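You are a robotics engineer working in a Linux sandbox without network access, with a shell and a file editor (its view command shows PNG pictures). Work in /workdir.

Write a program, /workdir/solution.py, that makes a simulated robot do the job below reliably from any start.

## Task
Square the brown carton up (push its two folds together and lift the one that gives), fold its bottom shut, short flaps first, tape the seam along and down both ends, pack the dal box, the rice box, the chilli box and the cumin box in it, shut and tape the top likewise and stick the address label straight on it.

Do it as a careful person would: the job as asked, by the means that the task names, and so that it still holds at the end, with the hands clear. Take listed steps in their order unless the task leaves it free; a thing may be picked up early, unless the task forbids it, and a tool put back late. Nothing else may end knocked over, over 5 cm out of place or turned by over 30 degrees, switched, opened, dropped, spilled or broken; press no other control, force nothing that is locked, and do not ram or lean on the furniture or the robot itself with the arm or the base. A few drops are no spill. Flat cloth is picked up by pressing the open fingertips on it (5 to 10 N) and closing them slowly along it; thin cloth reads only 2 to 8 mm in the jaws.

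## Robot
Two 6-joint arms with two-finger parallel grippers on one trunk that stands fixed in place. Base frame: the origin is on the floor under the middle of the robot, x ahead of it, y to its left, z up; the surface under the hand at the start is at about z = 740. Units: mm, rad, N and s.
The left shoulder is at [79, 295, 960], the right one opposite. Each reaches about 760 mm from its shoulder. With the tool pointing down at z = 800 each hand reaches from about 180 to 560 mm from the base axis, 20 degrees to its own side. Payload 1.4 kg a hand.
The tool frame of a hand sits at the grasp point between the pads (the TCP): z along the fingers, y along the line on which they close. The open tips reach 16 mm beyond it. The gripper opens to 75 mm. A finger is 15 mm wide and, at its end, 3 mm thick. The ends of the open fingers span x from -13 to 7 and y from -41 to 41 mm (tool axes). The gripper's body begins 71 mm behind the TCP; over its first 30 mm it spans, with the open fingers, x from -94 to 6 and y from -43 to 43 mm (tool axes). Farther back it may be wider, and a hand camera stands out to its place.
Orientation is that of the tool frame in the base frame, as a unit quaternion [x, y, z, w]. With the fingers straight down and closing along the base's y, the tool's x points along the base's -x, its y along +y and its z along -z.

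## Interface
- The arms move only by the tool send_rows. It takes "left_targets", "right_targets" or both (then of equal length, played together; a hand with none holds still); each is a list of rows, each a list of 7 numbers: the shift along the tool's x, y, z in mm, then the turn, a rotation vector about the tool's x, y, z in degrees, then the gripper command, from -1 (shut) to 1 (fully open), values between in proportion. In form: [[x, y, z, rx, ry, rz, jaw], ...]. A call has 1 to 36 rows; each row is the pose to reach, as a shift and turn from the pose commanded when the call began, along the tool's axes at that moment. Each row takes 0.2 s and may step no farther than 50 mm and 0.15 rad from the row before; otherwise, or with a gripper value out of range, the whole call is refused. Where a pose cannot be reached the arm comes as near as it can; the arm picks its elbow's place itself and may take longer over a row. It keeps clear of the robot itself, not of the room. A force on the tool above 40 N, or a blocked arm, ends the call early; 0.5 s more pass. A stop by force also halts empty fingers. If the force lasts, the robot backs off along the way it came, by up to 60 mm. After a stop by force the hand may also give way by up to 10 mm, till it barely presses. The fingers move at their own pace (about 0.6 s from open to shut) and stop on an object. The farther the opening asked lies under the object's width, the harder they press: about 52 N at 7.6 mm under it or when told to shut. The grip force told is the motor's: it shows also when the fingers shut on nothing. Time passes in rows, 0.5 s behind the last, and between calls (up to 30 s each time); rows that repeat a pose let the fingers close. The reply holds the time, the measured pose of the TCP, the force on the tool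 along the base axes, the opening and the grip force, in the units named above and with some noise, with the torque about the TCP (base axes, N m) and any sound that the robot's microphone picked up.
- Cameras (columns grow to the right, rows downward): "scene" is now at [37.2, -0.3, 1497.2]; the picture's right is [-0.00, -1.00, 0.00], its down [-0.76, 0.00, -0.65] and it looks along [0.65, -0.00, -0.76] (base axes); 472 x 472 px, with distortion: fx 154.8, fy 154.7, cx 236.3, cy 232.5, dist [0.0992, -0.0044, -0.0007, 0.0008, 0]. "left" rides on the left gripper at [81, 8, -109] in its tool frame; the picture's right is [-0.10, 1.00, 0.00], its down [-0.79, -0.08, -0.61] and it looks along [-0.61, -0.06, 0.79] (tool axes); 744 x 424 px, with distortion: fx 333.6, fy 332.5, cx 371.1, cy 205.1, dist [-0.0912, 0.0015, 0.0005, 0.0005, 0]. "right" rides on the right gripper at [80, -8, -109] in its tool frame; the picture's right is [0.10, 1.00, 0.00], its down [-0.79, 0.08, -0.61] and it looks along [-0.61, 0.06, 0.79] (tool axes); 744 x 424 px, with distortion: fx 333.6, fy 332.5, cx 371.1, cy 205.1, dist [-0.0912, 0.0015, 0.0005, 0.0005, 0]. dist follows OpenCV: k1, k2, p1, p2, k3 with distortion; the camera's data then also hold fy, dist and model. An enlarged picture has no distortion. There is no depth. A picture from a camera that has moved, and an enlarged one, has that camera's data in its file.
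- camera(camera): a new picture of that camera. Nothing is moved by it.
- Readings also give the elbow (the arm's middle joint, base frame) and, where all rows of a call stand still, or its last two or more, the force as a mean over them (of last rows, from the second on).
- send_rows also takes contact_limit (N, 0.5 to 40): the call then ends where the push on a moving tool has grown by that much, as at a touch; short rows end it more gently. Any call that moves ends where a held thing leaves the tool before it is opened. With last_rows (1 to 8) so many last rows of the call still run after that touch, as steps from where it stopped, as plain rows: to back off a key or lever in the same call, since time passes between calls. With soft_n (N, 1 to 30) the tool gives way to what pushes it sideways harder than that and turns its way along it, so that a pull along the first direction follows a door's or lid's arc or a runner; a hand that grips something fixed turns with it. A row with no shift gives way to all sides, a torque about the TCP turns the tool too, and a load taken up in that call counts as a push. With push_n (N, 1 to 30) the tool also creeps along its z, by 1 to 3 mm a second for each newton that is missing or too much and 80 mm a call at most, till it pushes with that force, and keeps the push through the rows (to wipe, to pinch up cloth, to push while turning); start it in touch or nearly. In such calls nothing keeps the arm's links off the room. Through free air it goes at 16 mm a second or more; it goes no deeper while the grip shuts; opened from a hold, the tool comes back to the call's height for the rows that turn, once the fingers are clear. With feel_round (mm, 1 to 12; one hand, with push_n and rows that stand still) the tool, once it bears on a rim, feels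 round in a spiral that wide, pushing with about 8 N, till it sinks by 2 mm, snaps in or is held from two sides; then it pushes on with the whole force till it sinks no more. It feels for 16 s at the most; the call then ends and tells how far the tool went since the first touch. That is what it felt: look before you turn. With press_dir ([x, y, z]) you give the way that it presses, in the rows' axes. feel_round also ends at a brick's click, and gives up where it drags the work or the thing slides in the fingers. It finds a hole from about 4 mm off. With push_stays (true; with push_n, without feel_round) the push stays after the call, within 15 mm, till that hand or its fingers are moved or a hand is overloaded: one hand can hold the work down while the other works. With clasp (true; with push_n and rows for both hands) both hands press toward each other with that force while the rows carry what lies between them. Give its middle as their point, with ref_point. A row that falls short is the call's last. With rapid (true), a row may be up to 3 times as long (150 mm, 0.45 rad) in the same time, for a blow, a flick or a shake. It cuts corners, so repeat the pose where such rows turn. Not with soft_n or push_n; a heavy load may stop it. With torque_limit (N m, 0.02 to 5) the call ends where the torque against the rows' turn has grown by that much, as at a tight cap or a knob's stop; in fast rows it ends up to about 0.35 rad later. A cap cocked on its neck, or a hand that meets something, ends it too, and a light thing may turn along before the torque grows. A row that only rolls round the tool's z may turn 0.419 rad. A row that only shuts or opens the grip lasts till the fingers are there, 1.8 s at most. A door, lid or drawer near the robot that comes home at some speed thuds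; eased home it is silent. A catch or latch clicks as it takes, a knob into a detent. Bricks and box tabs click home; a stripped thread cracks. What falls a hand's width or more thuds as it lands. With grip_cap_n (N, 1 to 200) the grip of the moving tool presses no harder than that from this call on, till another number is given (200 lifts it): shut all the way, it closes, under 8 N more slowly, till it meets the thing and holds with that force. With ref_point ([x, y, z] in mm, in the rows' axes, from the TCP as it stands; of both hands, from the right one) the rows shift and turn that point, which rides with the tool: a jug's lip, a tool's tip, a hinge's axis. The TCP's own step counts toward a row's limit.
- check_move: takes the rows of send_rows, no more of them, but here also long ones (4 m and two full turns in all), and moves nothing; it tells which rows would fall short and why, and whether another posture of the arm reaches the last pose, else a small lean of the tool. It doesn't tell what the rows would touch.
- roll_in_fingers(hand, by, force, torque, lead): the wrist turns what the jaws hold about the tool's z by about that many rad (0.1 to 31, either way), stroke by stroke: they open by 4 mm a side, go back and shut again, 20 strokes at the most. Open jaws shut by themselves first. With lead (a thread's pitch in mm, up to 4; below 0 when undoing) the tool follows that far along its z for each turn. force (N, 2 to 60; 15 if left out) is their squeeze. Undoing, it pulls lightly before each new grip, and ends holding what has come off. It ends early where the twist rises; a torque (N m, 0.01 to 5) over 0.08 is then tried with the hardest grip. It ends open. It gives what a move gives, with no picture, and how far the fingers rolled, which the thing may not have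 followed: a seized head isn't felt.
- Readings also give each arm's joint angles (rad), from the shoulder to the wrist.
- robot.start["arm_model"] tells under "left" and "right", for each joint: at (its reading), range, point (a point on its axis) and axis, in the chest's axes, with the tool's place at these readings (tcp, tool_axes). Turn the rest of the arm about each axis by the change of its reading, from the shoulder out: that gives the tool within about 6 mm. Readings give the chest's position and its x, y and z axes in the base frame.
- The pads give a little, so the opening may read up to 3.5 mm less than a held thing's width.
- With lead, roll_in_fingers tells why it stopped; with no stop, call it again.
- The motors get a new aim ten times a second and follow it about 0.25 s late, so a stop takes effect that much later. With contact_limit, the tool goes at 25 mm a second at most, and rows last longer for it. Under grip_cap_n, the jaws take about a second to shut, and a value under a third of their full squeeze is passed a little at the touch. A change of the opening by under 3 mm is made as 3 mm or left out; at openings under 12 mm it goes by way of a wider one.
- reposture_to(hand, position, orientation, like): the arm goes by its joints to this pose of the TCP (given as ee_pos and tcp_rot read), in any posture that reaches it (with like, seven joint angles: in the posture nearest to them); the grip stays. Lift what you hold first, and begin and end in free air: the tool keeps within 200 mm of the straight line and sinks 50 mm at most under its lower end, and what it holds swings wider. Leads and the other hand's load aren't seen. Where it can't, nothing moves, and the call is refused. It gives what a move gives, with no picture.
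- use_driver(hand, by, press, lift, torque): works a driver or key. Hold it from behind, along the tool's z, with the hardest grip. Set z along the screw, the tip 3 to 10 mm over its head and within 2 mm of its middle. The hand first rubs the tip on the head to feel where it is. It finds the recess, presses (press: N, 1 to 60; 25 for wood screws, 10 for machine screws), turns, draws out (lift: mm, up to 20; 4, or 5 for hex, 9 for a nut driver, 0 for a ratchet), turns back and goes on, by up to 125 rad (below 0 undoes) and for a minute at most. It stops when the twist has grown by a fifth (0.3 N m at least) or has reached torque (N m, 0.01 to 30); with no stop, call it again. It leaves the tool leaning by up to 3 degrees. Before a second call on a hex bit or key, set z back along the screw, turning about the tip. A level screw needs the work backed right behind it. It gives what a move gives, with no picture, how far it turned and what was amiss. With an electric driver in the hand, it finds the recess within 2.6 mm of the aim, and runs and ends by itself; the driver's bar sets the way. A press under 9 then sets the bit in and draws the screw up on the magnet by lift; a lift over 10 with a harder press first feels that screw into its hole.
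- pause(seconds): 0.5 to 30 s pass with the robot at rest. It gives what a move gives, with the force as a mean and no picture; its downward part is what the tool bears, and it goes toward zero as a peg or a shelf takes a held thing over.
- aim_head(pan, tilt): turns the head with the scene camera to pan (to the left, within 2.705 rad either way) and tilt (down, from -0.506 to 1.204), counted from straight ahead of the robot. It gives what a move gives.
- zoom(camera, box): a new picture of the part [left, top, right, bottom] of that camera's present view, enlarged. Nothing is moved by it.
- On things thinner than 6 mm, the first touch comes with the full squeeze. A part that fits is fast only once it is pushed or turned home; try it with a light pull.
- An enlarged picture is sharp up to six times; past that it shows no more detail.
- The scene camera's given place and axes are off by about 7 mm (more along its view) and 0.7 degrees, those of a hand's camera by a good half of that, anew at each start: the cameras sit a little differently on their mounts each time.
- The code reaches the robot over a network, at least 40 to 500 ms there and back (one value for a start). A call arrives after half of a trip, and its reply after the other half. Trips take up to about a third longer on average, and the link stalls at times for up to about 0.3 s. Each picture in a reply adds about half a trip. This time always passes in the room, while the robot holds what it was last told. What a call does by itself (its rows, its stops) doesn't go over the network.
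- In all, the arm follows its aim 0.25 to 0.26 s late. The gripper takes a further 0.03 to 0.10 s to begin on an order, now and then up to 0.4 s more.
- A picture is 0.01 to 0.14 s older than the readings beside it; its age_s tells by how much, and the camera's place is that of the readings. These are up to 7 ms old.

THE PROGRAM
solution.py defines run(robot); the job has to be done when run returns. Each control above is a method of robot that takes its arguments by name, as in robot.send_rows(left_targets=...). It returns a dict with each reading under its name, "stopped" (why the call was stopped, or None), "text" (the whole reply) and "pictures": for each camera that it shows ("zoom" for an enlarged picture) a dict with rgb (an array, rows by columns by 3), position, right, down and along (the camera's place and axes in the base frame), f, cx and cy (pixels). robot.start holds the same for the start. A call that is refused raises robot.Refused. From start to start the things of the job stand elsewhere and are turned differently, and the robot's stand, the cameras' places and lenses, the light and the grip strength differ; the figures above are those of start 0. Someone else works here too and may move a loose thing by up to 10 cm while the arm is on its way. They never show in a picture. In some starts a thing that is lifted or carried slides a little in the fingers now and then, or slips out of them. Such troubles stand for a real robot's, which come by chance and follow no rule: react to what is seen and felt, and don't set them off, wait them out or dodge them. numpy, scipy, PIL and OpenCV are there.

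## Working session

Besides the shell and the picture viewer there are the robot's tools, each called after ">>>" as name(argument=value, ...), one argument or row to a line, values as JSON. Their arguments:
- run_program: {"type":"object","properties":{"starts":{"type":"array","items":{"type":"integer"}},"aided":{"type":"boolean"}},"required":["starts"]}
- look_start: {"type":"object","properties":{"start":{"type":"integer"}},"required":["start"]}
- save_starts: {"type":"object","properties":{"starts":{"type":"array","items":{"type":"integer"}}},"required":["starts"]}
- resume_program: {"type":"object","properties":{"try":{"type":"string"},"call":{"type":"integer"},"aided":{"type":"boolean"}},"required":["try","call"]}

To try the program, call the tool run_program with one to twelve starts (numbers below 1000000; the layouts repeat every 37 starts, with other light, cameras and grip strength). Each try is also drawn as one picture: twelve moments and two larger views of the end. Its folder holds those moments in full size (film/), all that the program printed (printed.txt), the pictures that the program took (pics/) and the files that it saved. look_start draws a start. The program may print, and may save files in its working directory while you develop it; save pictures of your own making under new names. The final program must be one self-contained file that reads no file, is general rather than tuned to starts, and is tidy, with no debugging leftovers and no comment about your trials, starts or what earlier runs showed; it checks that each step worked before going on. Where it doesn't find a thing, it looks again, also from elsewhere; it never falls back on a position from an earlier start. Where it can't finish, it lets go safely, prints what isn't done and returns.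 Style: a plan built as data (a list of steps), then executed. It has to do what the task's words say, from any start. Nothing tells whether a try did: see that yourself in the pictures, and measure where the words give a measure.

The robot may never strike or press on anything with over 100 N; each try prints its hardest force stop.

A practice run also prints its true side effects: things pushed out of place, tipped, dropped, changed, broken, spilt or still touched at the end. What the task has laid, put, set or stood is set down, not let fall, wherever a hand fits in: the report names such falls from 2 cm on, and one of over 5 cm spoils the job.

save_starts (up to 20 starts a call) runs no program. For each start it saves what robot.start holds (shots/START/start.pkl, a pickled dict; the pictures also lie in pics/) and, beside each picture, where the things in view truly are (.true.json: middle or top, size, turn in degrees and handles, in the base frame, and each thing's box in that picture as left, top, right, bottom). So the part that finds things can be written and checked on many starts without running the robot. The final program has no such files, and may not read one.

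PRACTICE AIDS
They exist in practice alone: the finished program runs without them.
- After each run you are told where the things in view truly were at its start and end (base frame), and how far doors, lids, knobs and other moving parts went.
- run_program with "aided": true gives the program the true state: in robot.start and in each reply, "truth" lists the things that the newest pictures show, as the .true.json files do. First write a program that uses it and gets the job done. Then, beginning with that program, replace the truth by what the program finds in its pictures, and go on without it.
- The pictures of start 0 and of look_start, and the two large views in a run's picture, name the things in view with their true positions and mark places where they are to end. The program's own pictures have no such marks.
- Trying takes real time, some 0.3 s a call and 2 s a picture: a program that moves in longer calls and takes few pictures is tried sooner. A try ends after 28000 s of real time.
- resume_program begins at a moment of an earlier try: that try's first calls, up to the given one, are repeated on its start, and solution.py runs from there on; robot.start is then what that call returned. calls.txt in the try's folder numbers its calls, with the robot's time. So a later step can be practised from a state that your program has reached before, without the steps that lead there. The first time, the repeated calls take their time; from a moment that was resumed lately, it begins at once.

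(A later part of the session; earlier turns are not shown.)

```bash
cd /workdir; cat src/e_job.py
```

```text
# ---------------------------------------------------------------- the steps

class Job:
    def __init__(self, robot):
        self.rig = Rig(robot)
        self.eyes = Eyes(self.rig)
        self.boxes = {}
        self.carton = self.spot = self.flat_spot = None
        self.gun = self.gun_home = self.gun_park = self.label = None
        self.edges = self.fixed = None

    def look(self, shape):
        self.carton = self.eyes.carton(self.carton, shape)
        return self.carton

    # -- making room

    def survey(self):
        rig, eyes = self.rig, self.eyes
        rig.call('aim_head', pan=0, tilt=0.95)
        rig.move({h: eased(h, rig.pose(h)[0] + 40 * Z, rig.pose(h)[1]) for h in HANDS})
        rig.rest()
        top, fixed = table_map(eyes.scene())
        self.edges, self.fixed = Room(~top), Room(fixed)
        self.look('flat')
        self.gun = self.gun_home = eyes.gun(None)
        self.label = eyes.label(None)
        self.boxes = {name: eyes.box(name, None) for name in BOXES}
        self.choose_spots()

    def choose_spots(self):
        """Where the carton is squared up and worked on, and where the gun lies meanwhile."""
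        edges, fixed = self.edges, self.fixed
        spots = [Place(60 + r * cos(a), r * sin(a), 87 + a) for a in range(-10, 21, 2) for r in range(340, 431, 10)]
        self.spot = spot = min(spots, key=lambda c: (
            5 * edges.lack(c, POINT, 125) + 5 * fixed.lack(c, POINT, 195) + edges.lack(c.moved(400), POINT, 40) / 3
            + 2 * abs(c.yaw - 94) + abs(np.hypot(c.x - 60, c.y) - 390) / 2))
        flats = [spot.moved(25 + s, t, turn) for s in range(-40, 101, 20) for t in range(-40, 41, 10) for turn in (-15, -10, -5, 0)]
        gun = Room(covered(self.gun, GUN_SHAPE))
        self.flat_spot = flat = min(flats, key=lambda c: (
            5 * edges.lack(c, patch(-300, 130, 0, 0), 90) + 5 * fixed.lack(c, FLAT_SHAPE, 25) + gun.lack(c, PRISING_ZONE, 10) / 2
            + c.distance(spot.moved(25)) / 2 + abs(c.yaw - spot.yaw)))
        work = Room(covered(spot, WORK_ZONE))
        parks = [Place(x, y, bearing([x - 60, y + 300]) + a)
                 for x in range(300, 521, 20) for y in range(-600, -299, 20) for a in (-100, -90, -80, -72, 72, 80, 90, 100)]
        self.gun_park = min(parks, key=lambda g: (
            5 * edges.lack(g, GUN_SHAPE, 5) + 5 * fixed.lack(g, GUN_SHAPE, 25) + work.lack(g, GUN_SHAPE, 0)
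            + abs(np.hypot(g.x - 60, g.y + 300) - 360) / 3))

    def clear_boxes(self):
        sweep = [covered(self.carton.toward(self.flat_spot, k), FLAT_SHAPE) for k in (0, 0.5, 1)]
        zone = Room(np.any(sweep + [covered(self.spot, WORK_ZONE), covered(self.flat_spot, PRISING_ZONE)], 0))
        for name in sorted(BOXES, key=lambda n: zone.lack(self.boxes[n], POINT, 500)):
            for attempt in range(4):
                if not zone.lack(self.boxes[name], box_shape(name), 0):
                    break
                try:
                    self.move_box(name, self.free_place(name, zone))
                    break
                except Slipped:
                    self.free_hand('left')
                    self.boxes[name] = self.eyes.box(name, self.boxes[name])

    def free_place(self, name, zone):
        shape = box_shape(name)
        others = Room(np.any([self.edges.free < 0] + [covered(p, box_shape(n)) for n, p in self.boxes.items() if n != name], 0))
        places = [Place(x, y, yaw) for x in range(240, 741, 20) for y in range(100, 681, 20) for yaw in (0, 45, 90, 135)]
        return min(places, key=lambda p: (
            9 * self.fixed.lack(p, shape, 40) + 9 * others.lack(p, shape, 28)
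            + 3 * zone.lack(p, shape, 15) + max(0, abs(np.hypot(p.x - 60, p.y - 300) - 370) - 100) + p.distance(self.boxes[name]) / 20))

    # -- the boxes

    def take_box(self, name, grips):
        """Takes the box by the handiest of the grips, and returns that grip."""
        rig = self.rig
        width = BOXES[name][1]
        for attempt in range(3):
            box = self.boxes[name] = self.eyes.box(name, self.boxes[name])
            grip = min(grips(box), key=lambda g: awkward(box, name, g))
            rig.swing(on_box(box, name, grip, 130, 70), on_box(box, name, grip, 60), hold=1)
            box = self.boxes[name] = self.eyes.box(name, box, 'left')
            rig.move(on_box(box, name, grip, 40), on_box(box, name, grip), step=15, hold=2)
            rig.jaws('left', 0, hold=5, grip_cap_n=BOX_SQUEEZE)
            if abs(rig.gap('left') - width) < 8:
                return grip
            rig.jaws('left', 70)
            rig.move(on_box(box, name, grip, 130))
            rig.rest('left')
        raise Trouble('could not take the %s box' % name)

    def move_box(self, name, to):
        rig = self.rig
        grip = self.take_box(name, lambda box: [Grip(turn, 0, 0) for turn in (0, 180)])
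        to = min((to, to.moved(turn=180)), key=lambda p: awkward(p, name, grip))
        rig.move(on_box(self.boxes[name], name, grip, 100), step=25)
        rig.swing(on_box(to, name, grip, 100), on_box(to, name, grip, 25))
        rig.move(on_box(to, name, grip), step=10, hold=1)
        rig.jaws('left', 70)
        rig.move(on_box(to, name, grip, 130))
        self.boxes[name] = to
        rig.rest('left')

    def pack(self, name):
        """Brings the box where it can be gripped for its slot, puts it in and sees that it is there."""
        _, _, shift, lean = SLOTS[name]
        grips = lambda box: [Grip(turn, shift, lean) for turn in (0, 180)]
        for attempt in range(6):
            c = self.centre('open', FACE['top'] - 35)
            if self.eyes.packed(name, c):
                del self.boxes[name]
                return
            self.boxes[name] = box = self.eyes.box(name, self.boxes[name])
            try:
                if attempt < 2 and min(awkward(box, name, g) for g in grips(box)) > 26:
                    self.move_box(name, self.free_place(name, Room(covered(c, patch(-240, 240, -190, 190)))))
                else:
                    self.put_in(name, self.take_box(name, grips))
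            except Slipped:
                self.free_hand('left')
        raise Trouble('the %s box is not in the carton' % name)

    def put_in(self, name, grip):
        rig, box = self.rig, self.boxes[name]
        s, t = SLOTS[name][:2]
        rig.move(on_box(box, name, grip, 60), on_box(box, name, grip, 160), on_box(box, name, grip, 255), step=25)
        c = self.look('open')
        inside = lambda lift, t=t: on_box(c.moved(s - (lift > 150) * s / 3, t), name, grip._replace(turn=0), lift + 8)
        rig.swing(inside(250, t / 2), hold=1)
        grep(self, 'above', True)
        rig.move(inside(200, t / 2), inside(160, t / 2), inside(110), inside(70), inside(30), inside(30, t / 2), inside(30), inside(0), step=12, hold=2)
        grep(self, 'in')
        rig.jaws('left', BOXES[name][1] + 10)
        rig.move(inside(40), inside(110, t / 2), inside(160, t / 2), inside(200, t / 2), step=20)
        rig.rest('left')

    # -- the gun

    def take_gun(self, taping):
        rig = self.rig
        for attempt in range(3):
            rig.swing(on_gun(self.gun, taping, 150, gap=70), on_gun(self.gun, taping, 70), hold=1)
            self.gun = self.eyes.gun(self.gun, 'right')
            rig.move(on_gun(self.gun, taping, 45), on_gun(self.gun, taping), step=15, hold=2)
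            rig.jaws('right', 0)
            if 15 < rig.gap('right') < 32:
                rig.move(on_gun(self.gun, taping, 40, True), step=15)
                return
            rig.jaws('right', 70)
            rig.move(on_gun(self.gun, taping, 130))
            rig.rest('right')
            self.gun = self.eyes.gun(self.gun)
        raise Trouble('could not take the tape gun')

    def lay_gun(self, place, taping):
        rig = self.rig
        try:
            rig.swing(on_gun(place, taping, 100, True), on_gun(place, taping, 30, True))
            rig.move(on_gun(place, taping, 0, True), on_gun(place, taping), step=10, hold=1)
        except Slipped:
            pass
        self.gun = place
        self.free_hand('right')

    def free_hand(self, hand):
        rig = self.rig
        rig.jaws(hand, 70)
        p, R = rig.pose(hand)
        rig.move({hand: eased(hand, p + max(30, (990 if self.carton.distance(Place(*p)) < 150 else 900) - p[2]) * Z, R)})
        rig.rest(hand)

    def bring_gun(self, place):
        """Has the gun lie at the place, by way of its parking place if one grip can't do it."""
        for attempt in range(5):
            self.gun = gun = self.eyes.gun(self.gun)
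            if gun.distance(place) < 25 and abs(wrap(gun.yaw - place.yaw)) < 8:
                return
            taping, to = max(((taping, to) for to in (place, self.gun_park) for taping in (False, True)),
                             key=lambda way: min(margin(on_gun(gun, way[0])), margin(on_gun(way[1], way[0])), 2))
            try:
                self.take_gun(taping)
                self.rig.move(on_gun(self.gun, taping, 100, True), step=25)
            except Slipped:
                self.free_hand('right')
                continue
            self.lay_gun(to, taping)
        raise Trouble('could not put the tape gun in its place')

    def park_gun(self):
        self.bring_gun(self.gun_park)

    def return_gun(self):
        self.bring_gun(self.gun_home)

    # -- squaring up

    def place_flat(self):
        """Drags the flat carton with a fingertip on each end."""
        rig, to = self.rig, self.flat_spot
        self.gun = self.eyes.gun(self.gun)
        if Room(covered(self.gun, GUN_SHAPE)).lack(to, PRISING_ZONE, 0):
            self.park_gun()
        on = lambda c, z, force=0: {**pressing('left', c.at(60, 0, z), force), **pressing('right', c.at(-230, 0, z), force)}
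        for attempt in range(3):
            c = self.look('flat')
            if c.distance(to) < 18 and abs(c.yaw - to.yaw) < 4:
                return
            rig.swing(on(c, 880), on(c, 775))
            rig.move(on(c, 753), on(c, 753, 6), step=8, hold=1)
            rig.move(*[on(c.toward(to, k), 753, 6) for k in (0.25, 0.5, 0.75, 1)], step=12, hold=2)
            rig.move(on(to, 765), on(to, 880), step=25)
            self.carton = to
            rig.rest()

    def square_up(self):
        rig = self.rig
        for higher in (0, -2, 2, -4, 4):
            c = self.look('flat')
            level = lambda z: prising(c, 0, dict.fromkeys(HANDS, z), out=17)
            rig.swing(level(880), level(770))
            rig.move(level(736), step=12, hold=2)
            floor = {h: rig.tip(h)[2] for h in HANDS}
            floor['right'] += higher
            at = lambda angle: prising(c, angle, floor, np.interp(angle, [9, 15, 25, 40, 60, 90], [20, 15, 10, 5, 2, 1]))
            rig.move(prising(c, 2, floor, 0, 15), prising(c, 2, floor, 3), step=6, hold=1)
            rig.move(at(2), *map(at, range(5, 27, 3)), step=12, hold=1)
            grep(self, 'prised')
            wanted = prising(c, 26, floor)
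            if np.linalg.norm((rig.pose('left')[0] - rig.pose('right')[0]) - (wanted['left'].p - wanted['right'].p)) < 22:
                break
            rig.move(prising(c, 26, floor, 0, 30), level(880), step=20)
            rig.rest()
        else:
            raise Trouble('the folds did not give')
        rig.move(*map(at, range(29, 102, 3)), hold=1)
        rig.move({'left': touch('left', c.at(170, 0, 770), leaning(c, -50))}, {'left': touch('left', c.at(260, 0, 900), leaning(c, -40))})
        rig.move(*[overbending(c, a, force=np.interp(a, [101, 120], [0, 4])) for a in range(104, 135, 3)], hold=10)
        grep(self, 'bent')
        rig.move(*[overbending(c, a, 190) for a in range(135, 80, -5)], overbending(c, 80, 230))
        rig.rest()
        self.carton = c.moved(-15)

    # -- moving the carton

    def slide(self, z, line, to):
        """Takes the carton between two fingertips and slides it to another place. Standing on its flaps, it is lifted a little."""
        rig, c = self.rig, self.carton
        force, lift = 4 + 2.5 * (len(BOXES) - len(self.boxes)), 12 * (z > 860)
        turn = to.yaw - c.yaw
        rig.move(squeezing(c, line, z, out=25))
        rig.move(squeezing(c, line, z), squeezing(c, line, z, force), step=8, hold=1)
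        rig.move(*[squeezing(c.toward(to, k), line + k * turn, z + lift, force) for k in np.linspace(0, 1, 3 + int(abs(turn) / 7))],
                 step=15, hold=2)
        rig.move(squeezing(to, line + turn, z, force), squeezing(to, line + turn, z), squeezing(to, line + turn, z, out=25), step=10)
        self.carton = to
        return line + turn

    def centre(self, shape, z):
        """Brings the carton back to its spot if it has strayed."""
        c = self.look(shape)
        if c.distance(self.spot) > 25 or abs(c.yaw - self.spot.yaw) > 6:
            self.rig.swing(squeezing(c, c.yaw, z + 70, out=70))
            line = self.slide(z, c.yaw, self.spot)
            self.rig.move(squeezing(self.spot, line, z + 70, out=70))
            self.rig.rest()
            c = self.look(shape)
        return c

    def turn_round(self, side):
        rig, z = self.rig, FACE[side] - 35
        line = self.look(side).yaw
        rig.swing(squeezing(self.carton, line, z + 60, out=70))
        for yaw, normal in ((135, 0), (225, 90), (180 + self.spot.yaw, 180)):
            c = self.look(side)
            rig.move(*[squeezing(c, a, z, out=30) for a in np.linspace(line, c.yaw - normal, 10)])
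            line = self.slide(z, c.yaw - normal, self.spot._replace(yaw=yaw))
        self.carton = self.spot
        rig.move(squeezing(self.carton, line, z + 60, out=70))
        rig.rest()

    def roll_over(self, shape, heights, first, last):
        """Lifts the carton between both hands and rolls it about its long axis."""
        rig, c, spot = self.rig, self.centre(shape, heights[0]), self.spot
        low, high, end = heights
        rig.swing(clasping(c, low + 70, 25, out=60))
        rig.move(clasping(c, low, first, out=25))
        rig.move(clasping(c, low, first), clasping(c, low, first, 10), step=8, hold=1)
        grep(self, 'clasped')
        rig.move(clasping(spot, high, first, 10), step=10, hold=1)
        rig.move(*[clasping(spot, high, a, 10) for a in range(first + 5, last + 1, 5)], hold=1)
        grep(self, 'rolled', True)
        rig.move(clasping(spot, end - 5, last, 10, weight=0), step=8, hold=1)
        grep(self, 'down')
        rig.move(clasping(spot, end, last), clasping(spot, end, last, out=25), step=8)
        rig.move(clasping(spot, end + 90, min(last, 160), out=70))
        self.carton = spot
        rig.rest()

    def stand_up(self):
        self.roll_over('tube', (832, 920, 877), 25, 115)

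    def flip(self):
        self.roll_over('bottom', (855, 908, 814), 8, 188)

    # -- the flaps

    def fold_short(self, side):
        rig, z = self.rig, FACE[side]
        c = self.centre('stand' if side == 'bottom' else 'open', z - 40)
        most = 160 if side == 'bottom' else 110
        rig.swing(on_short_flaps(c, z + 30, 0, 70), on_short_flaps(c, z, 0, 25))
        rig.move(*[on_short_flaps(c, z, a, force=np.interp(a, [0, 20, 90, 130], [0, 2, 2, 4])) for a in range(0, most + 1, 10)], step=15)
        rig.pause(12)
        grep(self, 'short')
        rig.move(*[on_short_flaps(c, z, a, 10) for a in range(most - 10, 39, -10)], on_short_flaps(c, z + 20, 20, 70), step=20)
        rig.rest()

    def fold_long(self, side):
        """Creases one long flap after the other, while the other hand backs the carton up."""
        rig, z = self.rig, FACE[side]
        c = self.look(side + ' ajar')
        near = lambda *how, s=0: on_near_flap(c.moved(s), z, *how)
        far = lambda *how, s=0: on_far_flap(c.moved(s), z, *how)
        push = lambda angle: np.interp(angle, [0, 12], [0, 7.5])
        level = lambda angle: push(angle) * np.interp(angle, [40, 85], [1, 0])
        lever = lambda angle: np.interp(angle, [50, 90], [64, 56])

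        def fold(stops):
            rig.move(*stops, step=12, hold=15)
            grep(self, 'long', True)

        def reach_behind():
            rig.swing(far(0, 85, 0, 25, s=-160), far(0, 45, 0, 25, s=-120))
            rig.move(far(0, 45, 0, 24, s=-60), far(0, 45, 0, 22, s=-10), far(0, 45, 0, 8), step=25, hold=1)

        rig.swing(near(0, 125, 0, 50, s=80), near(0, 64, 0, 12, s=55 * (side == 'top')))
        if side == 'top':
            rig.swing(bridging(c, z, 80, back=220), bridging(c, z, 80, back=100), bridging(c, z, 80))
            rig.move(bridging(c, z, 0, 5), bridging(c, z, -10, 15), step=8, hold=1)
            grep(self, 'bridge', True)
            rig.move(*[near(a, 66, push(a), s=55) for a in range(0, 46, 5)], step=12, hold=1)
            grep(self, 'near', True)
            rig.move(bridging(c, z, -5), bridging(c, z, 30), bridging(c, z, 40, back=100), bridging(c, z, 80, back=220), step=25)
            fold([near(a, lever(a), push(a), s=55) for a in range(45, 96, 5)])
            reach_behind()
        else:
            reach_behind()
            fold([{**near(a, lever(a), push(a)), **far(0, 43, level(a))} for a in range(0, 96, 5)])
        rig.move(near(80, 56, 0, 5), near(45, 56, 0, 12), near(0, 20, 0, 20), near(0, -16, 0, 15), step=20)
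        fold([{**near(0, -16, level(a)), **far(a, lever(a), push(a))} for a in range(0, 96, 5)])
        rig.move(*[far(a, 56, 0, 8) for a in (90, 75, 60, 45)], step=15)
        rig.move({**near(0, 80, 0, 50, s=60), **far(40, 56, 0, 50, s=-120)})
        rig.rest()

    # -- taping

    def hold_down(self, side):
        c, z = self.centre(side, FACE[side] - 35), FACE[side]
        grep(self, 'creased')
        self.rig.swing(holding(c, z + 110, 0, s=110), holding(c, z + 65, 0))
        self.rig.move(holding(c, z + 30, 4), holding(c, z, 12), holding(c, z, 22), step=8, hold=1)
        grep(self, 'held', True)

    def let_go(self, side):
        self.rig.move(holding(self.carton, FACE[side] + 10, 0), holding(self.carton, FACE[side] + 70, 0, s=130), step=20)
        self.rig.rest('left')

    def tape_half(self, side):
        """Rolls tape up the right end and on to just past the middle of the seam."""
        for attempt in range(3):
            self.park_gun()
            try:
                self.take_gun(True)
                self.roll_tape(side)
                break
            except Slipped:
                self.free_hand('right')
        else:
            raise Trouble('the tape gun kept slipping')
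        self.lay_gun(self.gun_park, True)
        self.let_go(side)
        self.park_gun()
        grep(self, 'taped', True)

    def roll_tape(self, side):
        """The stroke runs the way that the roller pays the tape out, which depends on how the gun lay."""
        rig, c, top, face = self.rig, self.look(side), FACE[side], self.eyes.gun_face
        z, end, near = top + ROLLER_SAG, -END - ROLLER_RADIUS, -HALF - ROLLER_SIDE
        at = lambda *where: rolling(c, face, *where)

        def felt(where, along):
            """The carton's place as the roller, which leans on a wall, feels it."""
            p, R = rig.pose('right')
            miss = (p + R @ (ROLLER * [1, face, 1]) - c.at(*where)) @ along
            grep(self, 'felt %.0f' % miss)
            return Place(*(c.at() + miss * along)[:2], c.yaw)

        def wall(*heights):
            rig.move({**at(end, 0, z + heights[0], 6 * c.e), **holding(c, top, 22, 2)}, step=8, hold=1)
            grep(self, 'wall')
            rig.move(at(end, 0, z + heights[1], 6 * c.e), step=6, hold=1)
            grep(self, 'wall', True)

        def seam(first, last):
            rig.move({**at(first, 0, z + 20), **holding(c, top, 16)}, at(first, 0, z + ROLLER_RADIUS, -7 * Z), step=6, hold=1)
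            grep(self, 'top')
            rig.move(at(last, 0, z + ROLLER_RADIUS, -7 * Z), step=8, hold=1)
            grep(self, 'mid')

        rig.move({**on_gun(self.gun, True, 190, True), **holding(c, top, 22)})
        rig.swing(at(-230, 0, z + 70))
        rig.move(at(-80, -30, z + 60), at(-15, near - 25, z + 50), at(-15, near - 25, z - 25), hold=1)
        rig.move(at(-15, near, z - 25, 2.5 * c.f), step=8, hold=2)
        c = felt((-15, near, z - 25), c.f)
        rig.move(at(-15, near - 20, z - 25), at(-15, near - 20, z + 45), at(-80, -30, z + 50), at(end - 35, 0, z + 45),
                 at(end - 30, 0, z - (55 if face > 0 else 15)), hold=1)
        rig.heard = ''
        if face > 0:
            wall(-55, -8)
            c = felt((end, 0, z - 8), c.e)
            rig.move(at(end, 0, z, 5 * c.e), at(end, 0, z + 19, 2 * c.e), step=5)
            seam(-112, 14)
            rig.move(at(10, 0, z + 25), at(0, 0, z + 110), step=20)
        else:
            rig.move(at(end, 0, z - 15, 2 * c.e), step=8, hold=2)
            c = felt((end, 0, z - 15), c.e)
            rig.move(at(end - 20, 0, z - 15), at(end - 20, 0, z + 45), at(14, 0, z + 45))
            seam(14, -112)
            rig.move(at(-112, 0, z + 25), at(end - 22, 0, z + 25), at(end - 22, 0, z - 10), step=12, hold=1)
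            wall(-10, -60)
            rig.move(at(end - 15, 0, z - 55), at(end - 90, 0, z - 20), step=20)
        rig.move(at(-230, 0, z + 70))

    # -- the label

    def stick_label(self):
        rig, top = self.rig, FACE['top']
        to = self.look('top').moved(t=-42)
        self.label = label = self.eyes.label(self.label)
        rig.swing(on_label(label, -110, 880, 30), on_label(label, -85, 822), hold=1)
        rig.move(on_label(label, -35, 812), step=12, hold=1)
        rig.jaws('right', 0)
        rig.move(on_label(label, -50, 830), on_label(label, -70, 890), step=8)
        rig.move(on_label(label, -80, top + 110))
        rig.swing(on_label(to, -27, top + 105, dip=32), hold=2)
        rig.move(on_label(to, -27, top + 4, dip=32), step=8, hold=2)
        rig.swing(pressing('left', to.at(60, 0, top + 70)), pressing('left', to.at(25, 0, top + 15)))
        rig.move(pressing('left', to.at(25, 0, top), 5), step=8, hold=2)
        rig.jaws('right', 12)
        rig.move(on_label(to, -70, top + 10, dip=32), step=8)
        rig.move(on_label(to, -130, top + 90, dip=32))
        rig.rest('right')
        for s in (40, 14, -14, -40):
            rig.move(*[pressing('left', to.at(s, t, top + z), force) for t in (-22, 22) for z, force in ((12, 0), (0, 6), (0, 6), (12, 0))], step=20)
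        rig.move(pressing('left', to.at(60, 0, top + 70)))
        rig.rest('left')


# ---------------------------------------------------------------- the plan

def shut(side):
    return [('fold the short flaps of the ' + side, Job.fold_short, side),
            ('fold the long flaps of the ' + side, Job.fold_long, side),
            ('hold the %s down' % side, Job.hold_down, side),
            ('tape one end and half the seam of the ' + side, Job.tape_half, side),
            ('turn the carton round', Job.turn_round, side),
            ('hold the %s down' % side, Job.hold_down, side),
            ('tape the other end and half of the ' + side, Job.tape_half, side)]


PLAN = [('find the things', Job.survey),
        ('make room', Job.clear_boxes),
        ('lay the flat carton ready', Job.place_flat),
        ('square the carton up', Job.square_up),
        ('lay the tape gun ready', Job.park_gun),
        ('stand the carton bottom up', Job.stand_up),
        *shut('bottom'),
        ('turn the carton over', Job.flip),
        *[('pack the %s box' % name, Job.pack, name) for name in BOXES],
        *shut('top'),
        ('stick the label on', Job.stick_label),
        ('put the tape gun back', Job.return_gun)]
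```

```bash
cd /workdir; cat src/a_geom.py src/b_rig.py src/ba_view.py src/bb_table.py
```

```text
"""Squares up a flat carton, tapes its bottom, packs four boxes, tapes the top and labels it."""
from collections import namedtuple

import cv2
import numpy as np
from scipy import ndimage
from scipy.optimize import least_squares, minimize
from scipy.spatial.transform import Rotation

# ---------------------------------------------------------------- geometry (mm, N; angles in degrees)

X, Y, Z = np.eye(3)
TABLE = 740.0
SIDE = {'left': 1, 'right': -1}
HANDS = tuple(SIDE)


def unit(v):
    return np.asarray(v, float) / np.linalg.norm(v)


def sin(a):
    return np.sin(np.radians(a))


def cos(a):
    return np.cos(np.radians(a))


def wrap(a, period=360):
    return (a + period / 2) % period - period / 2


def rot(axis, a):
    return Rotation.from_rotvec(unit(axis) * a, degrees=True).as_matrix()


def heading(a, dip=0):
    """Unit vector that points to the compass angle a and dips under the horizontal."""
    return np.array([cos(a) * cos(dip), sin(a) * cos(dip), -sin(dip)])


def bearing(v):
    return np.degrees(np.arctan2(v[1], v[0]))


def tool(z, x=-Z):
    """Tool axes with the fingers along z and the camera's side as near to x as can be."""
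    z = unit(z)
    y = unit(np.cross(z, x))
    return np.column_stack([np.cross(y, z), y, z])


class Place(namedtuple('Place', 'x y yaw')):
    """A thing's place on the table; e runs along it, f across it."""

    @property
    def e(self):
        return heading(self.yaw)

    @property
    def f(self):
        return heading(self.yaw - 90)

    def at(self, s=0, t=0, z=0):
        return np.array([self.x, self.y, z]) + s * self.e + t * self.f

    def moved(self, s=0, t=0, turn=0):
        return Place(*self.at(s, t)[:2], self.yaw + turn)

    def toward(self, other, part):
        return Place(*(np.array(self) + part * (np.array(other) - np.array(self))))

    def distance(self, other):
        return np.hypot(self.x - other.x, self.y - other.y)

    def local(self, points):
        d = np.asarray(points, float)[..., :2] - self[:2]
        return np.stack([d @ self.e[:2], d @ self.f[:2]], -1)


# ---------------------------------------------------------------- the arms' model

LOW = np.degrees([-2.583, -1.535, 0.035, -1.535, 0.035, -2.059])
HIGH = np.degrees([3.019, 2.059, 3.054, 1.535, 3.106, 2.059])
UPPER, FORE, KINK, LINK = 264.0, 252.25, 13.76, 73.9
WRIST_TO_TCP = np.array([44.0, 0, 166.5])
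FINGERTIP = np.array([-3.0, 0, 16])
STIFFNESS = np.array([80, 80, 80, 10, 10, 10]) * 1000.0  # N mm per rad


def arm_base(hand):
    return np.array([60.0, 300 * SIDE[hand], 960])


def chain(hand, q):
    """TCP, tool axes and the (point, axis) of each joint."""
    s, base = SIDE[hand], arm_base(hand)
    plane = rot(Z, -s * q[0])
    along = lambda a: plane @ [sin(a), 0, cos(a)]
    pitch = q[1] + q[2] + q[3]
    shoulder = base + plane @ [20, 0, 0]
    elbow = shoulder + UPPER * along(q[1])
    fore = elbow + FORE * along(q[1] + q[2] - KINK)
    wrist = fore + LINK * along(pitch)
    link = plane @ rot(Y, pitch)
    R = link @ rot(X, -s * (q[4] - 90)) @ rot(Z, -s * q[5])
    joints = [(base, -s * Z), (shoulder, plane[:, 1]), (elbow, plane[:, 1]), (fore, plane[:, 1]),
              (wrist, -s * link[:, 0]), (wrist, -s * R[:, 2])]
    return wrist + R @ WRIST_TO_TCP, R, joints


def solve(hand, p, R):
    """Joint angles for a pose, and the margin to the nearest limit (below 0: out of reach)."""
    s = SIDE[hand]
    wrist = p - R @ WRIST_TO_TCP - arm_base(hand)
    M = rot(Z, bearing(wrist)).T @ R
    pitch = wrap(np.degrees(np.arctan2(M[0, 2], M[2, 2])) - 135) + 135
    bend = -np.degrees(np.arcsin(np.clip(M[1, 2], -1, 1)))
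    roll = bearing(((rot(Y, pitch) @ rot(X, bend)).T @ M)[:, 0])
    r, z = np.hypot(*wrist[:2]) - 20 - LINK * sin(pitch), wrist[2] - LINK * cos(pitch)
    span = np.hypot(r, z)
    elbow = np.degrees(np.arccos(np.clip((span ** 2 - UPPER ** 2 - FORE ** 2) / (2 * UPPER * FORE), -1, 1)))
    lift = np.degrees(np.arctan2(r, z) - np.arctan2(FORE * sin(elbow), UPPER + FORE * cos(elbow)))
    q = np.array([-s * bearing(wrist), lift, elbow + KINK, pitch - lift - elbow - KINK, 90 - s * bend, -s * roll])
    return q, min((q - LOW).min(), (HIGH - q).min(), (UPPER + FORE - span) / 2)


Goal = namedtuple('Goal', 'p R gap', defaults=[None])


def loaded(hand, p, R, loads, gap=None):
    """The command that keeps the soft arm at (p, R) while it exerts the (force, point) loads."""
    q, margin = solve(hand, p, R)
    p0, R0, joints = chain(hand, q)
    torque = np.array([sum(np.cross(at - point, force) @ axis for force, at in loads) for point, axis in joints])
    p1, R1, _ = chain(hand, np.clip(q + np.degrees(torque / STIFFNESS), LOW + 1.5, HIGH - 1.5))
    return Goal(p1, R1, gap)


def touch(hand, tip, R, force=(0, 0, 0), gap=None):
    """Goal that puts the fingertips at tip, pushing with that force."""
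    return loaded(hand, tip - R @ FINGERTIP, R, [(np.asarray(force, float), tip)], gap)


class Trouble(Exception):
    """A step did not work."""


class Slipped(Trouble):
    """What a hand carried has left its fingers."""


# ---------------------------------------------------------------- the things

END, HALF, HEIGHT, FLAP = 122, 87, 105, 86  # the carton: half its length, half its width, its walls, its flaps
FACE = {'bottom': TABLE + HEIGHT + FLAP - 2, 'top': TABLE + HEIGHT}  # height of the side that is being shut
BOXES = {'dal': (100, 50, 66), 'rice': (100, 50, 66), 'chilli': (85, 45, 60), 'cumin': (85, 45, 60)}
# ---------------------------------------------------------------- moving

REST = {h: Goal(np.array([270.0, 560 * s, 1040]), tool(heading(50 * s, 50))) for h, s in SIDE.items()}


class Rig:
    """Both arms, moved through goals in the base frame."""

    def __init__(self, robot):
        self.robot = robot
        self.state = robot.start
        self.aim = {h: Goal(*self.pose(h), min(75, self.gap(h) + 0.5)) for h in HANDS}
        self.heard = ''

    def pose(self, hand):
        return np.array(self.state[hand + '_ee_pos']), Rotation.from_quat(self.state[hand + '_tcp_rot']).as_matrix()

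    def tip(self, hand):
        p, R = self.pose(hand)
        return p + R @ FINGERTIP

    def gap(self, hand):
        return self.state[hand + '_finger_gap']

    def call(self, name, **arguments):
        self.state = {**self.state, **getattr(self.robot, name)(**arguments)}
        self.heard += ''.join(line for line in self.state['text'].splitlines() if line.startswith('heard'))
        return self.state

    def pause(self, seconds):
        self.call('pause', seconds=seconds)

    def move(self, *stops, step=45, turn=8, hold=0, **options):
        """Goes in straight lines through the stops, each a dict of goals by hand."""
        now = {h: self.aim[h] for h in HANDS if any(h in stop for stop in stops)}
        rows = []
        for stop in stops:
            stop = {h: stop.get(h, now[h]) for h in now}
            stop = {h: g if g.gap is not None else g._replace(gap=now[h].gap) for h, g in stop.items()}
            spin = {h: Rotation.from_matrix(now[h].R.T @ stop[h].R).as_rotvec() for h in now}
            n = max(max(np.linalg.norm(stop[h].p - now[h].p) / step, np.degrees(np.linalg.norm(spin[h])) / turn) for h in now)
            n = max(1, int(np.ceil(n - 1e-6)))
            for k in np.arange(1, n + 1) / n:
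                rows.append({h: Goal(now[h].p + k * (stop[h].p - now[h].p),
                                     now[h].R @ Rotation.from_rotvec(k * spin[h]).as_matrix(), stop[h].gap) for h in now})
            now = stop
        rows += rows[-1:] * hold
        for first in range(0, len(rows), 36):
            self.send(rows[first:first + 36], options)

    def send(self, rows, options):
        targets = {}
        for h in rows[0]:
            p, R, _ = self.aim[h]
            targets[h + '_targets'] = [[*map(float, R.T @ (row[h].p - p)),
                                        *map(float, Rotation.from_matrix(R.T @ row[h].R).as_rotvec(degrees=True)),
                                        float(np.clip(row[h].gap / 37.5 - 1, -1, 1))] for row in rows]
        reply = self.call('send_rows', **targets, **options)
        self.aim.update(rows[-1])
        if reply['stopped'] or 'now the measured' in reply['text']:
            for h in rows[0]:
                self.aim[h] = Goal(*self.pose(h), self.aim[h].gap)
        if reply['stopped']:
            raise (Slipped if 'left the tool' in reply['stopped'] else Trouble)('a move ended early: ' + reply['stopped'])

    def arc(self, goals):
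        """Stops that lead to the goals by turning the joints evenly."""
        ends = {h: (solve(h, *self.aim[h][:2])[0], solve(h, *g[:2])[0]) for h, g in goals.items()}
        n = 1 + int(max(np.abs(b - a).max() for a, b in ends.values()) / 7)
        return [{h: Goal(*chain(h, a + (b - a) * k / n)[:2], goals[h].gap) for h, (a, b) in ends.items()}
                for k in range(1, n + 1)]

    def swing(self, goals, *stops, **options):
        self.move(*self.arc(goals), *stops, **options)

    def shifted(self, by, hands=HANDS, gap=None):
        """Goals that lie by that much from where the hands are now."""
        return {h: Goal(self.pose(h)[0] + by, self.pose(h)[1], gap) for h in hands}

    def jaws(self, hand, gap, hold=3, **options):
        self.move({hand: self.aim[hand]._replace(gap=gap)}, hold=hold, **options)

    def rest(self, *hands):
        self.swing({h: REST[h] for h in hands or HANDS})




# ---------------------------------------------------------------- pictures

CELL = 5.0
GRID = np.stack(np.meshgrid(np.arange(100, 1000, CELL), np.arange(-900, 900, CELL), [TABLE], indexing='ij'), -1)[:, :, 0]


class View:
    """A picture with its camera, corrected by a turn and a shift."""

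    def __init__(self, picture, fix=np.zeros(6)):
        self.picture = picture
        self.position = picture['position'] + fix[3:]
        self.axes = Rotation.from_rotvec(fix[:3], degrees=True).as_matrix() @ np.column_stack(
            [picture['right'], picture['down'], picture['along']])

    def project(self, points):
        c, d = self.picture, (points - self.position) @ self.axes
        x = d[..., :2] / np.maximum(d[..., 2:], 1)
        r2, k = (x * x).sum(-1, keepdims=True), c.get('dist', (0, 0))
        return c['f'] * x * (1 + k[0] * r2 + k[1] * r2 * r2) + [c['cx'], c['cy']]

    def sample(self, image, points):
        """What the image, which is in register with the picture, shows at the points."""
        at = self.project(points).astype(np.float32)
        rows = at.reshape(-1, at.shape[-2], 2)
        return cv2.remap(np.float32(image), rows, None, cv2.INTER_LINEAR).reshape(at.shape[:-1] + image.shape[2:])


def tint(rgb):
    """Log brightness, redness against blue and greenness; only the first changes in a shadow."""
    r, g, b = np.moveaxis(np.log(np.float32(rgb) + 4), -1, 0)
    return np.stack([(r + g + b) / 3, r - b, g - (r + b) / 2], -1)


def largest(mask, near=None):
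    labels, n = ndimage.label(mask)
    counts = np.bincount((labels if near is None else labels[near]).ravel(), minlength=n + 2)
    return labels == 1 + np.argmax(counts[1:])


def hull(mask):
    out = np.zeros(mask.shape, np.uint8)
    if mask.any():
        cv2.fillConvexPoly(out, cv2.convexHull(cv2.findNonZero(np.uint8(mask))), 1)
    return out > 0


# ---------------------------------------------------------------- room on the table

def patch(s0, s1, t0, t1):
    """Points (s, t) that cover a rectangle."""
    return np.stack(np.meshgrid(*(np.linspace(a, b, 2 + int((b - a) / 25)) for a, b in ((s0, s1), (t0, t1)))), -1).reshape(-1, 2)


def cells(place, shape):
    xy = np.array(place[:2]) + shape @ [place.e[:2], place.f[:2]]
    return tuple(np.clip(np.rint((xy - GRID[0, 0, :2]) / CELL).astype(int), 0, np.array(GRID.shape[:2]) - 1).T)


def covered(place, shape):
    mask = np.zeros(GRID.shape[:2], bool)
    mask[cells(place, shape)] = True
    return hull(mask)


class Room:
    """How far each point of the table's plane is from what a mask marks."""

    def __init__(self, taken):
        self.free = CELL * (ndimage.distance_transform_edt(~taken) - ndimage.distance_transform_edt(taken))

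    def lack(self, place, shape, margin):
        """By how much the shape comes nearer than the margin."""
        return max(0, margin - self.free[cells(place, shape)].min())


def table_map(view):
    """The table top, and the leaflet and label feeder on it, as masks on the grid."""
    colour = cv2.GaussianBlur(tint(view.sample(view.picture['rgb'], GRID)), (0, 0), 1)
    middle = colour[40:110, 80:280].reshape(-1, 3)
    middle = middle[(np.hypot(middle[:, 1], middle[:, 2]) < 0.25) & (middle[:, 0] > np.median(middle[:, 0]) - 0.4)]
    light, red, green = np.moveaxis(colour - np.median(middle, 0), -1, 0)
    near = (GRID[..., 0] > 200) & (GRID[..., 0] < 830)
    labels, _ = ndimage.label(ndimage.binary_opening(
        near & (abs(red) < 0.06) & (abs(green) < 0.05) & (light > -0.7) & (light < 0.3), iterations=3))
    top = hull((labels > 0) & (np.bincount(labels.ravel())[labels] > 1500))
    plain = ndimage.binary_erosion(top, iterations=6) & (abs(red) < 0.25) & (abs(green) < 0.1)
    return top, ndimage.binary_opening(ndimage.binary_closing(plain & ((light > 0.2) | (light < -0.9)), iterations=2), iterations=4)


GUN_SHAPE = np.vstack([patch(-98, 20, -15, 15), patch(45, 150, -79, 26), patch(180, 208, 20, 45)])
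FLAT_SHAPE = patch(-290, 120, -136, 136)
PRISING_ZONE = patch(-415, 285, -140, 95)
WORK_ZONE = np.vstack([patch(-380, 380, -145, 100), patch(-150, 150, -175, 175)])
POINT = np.zeros((1, 2))


def box_shape(name):
    length, width, _ = BOXES[name]
    return patch(-length / 2, length / 2, -width / 2, width / 2)
```

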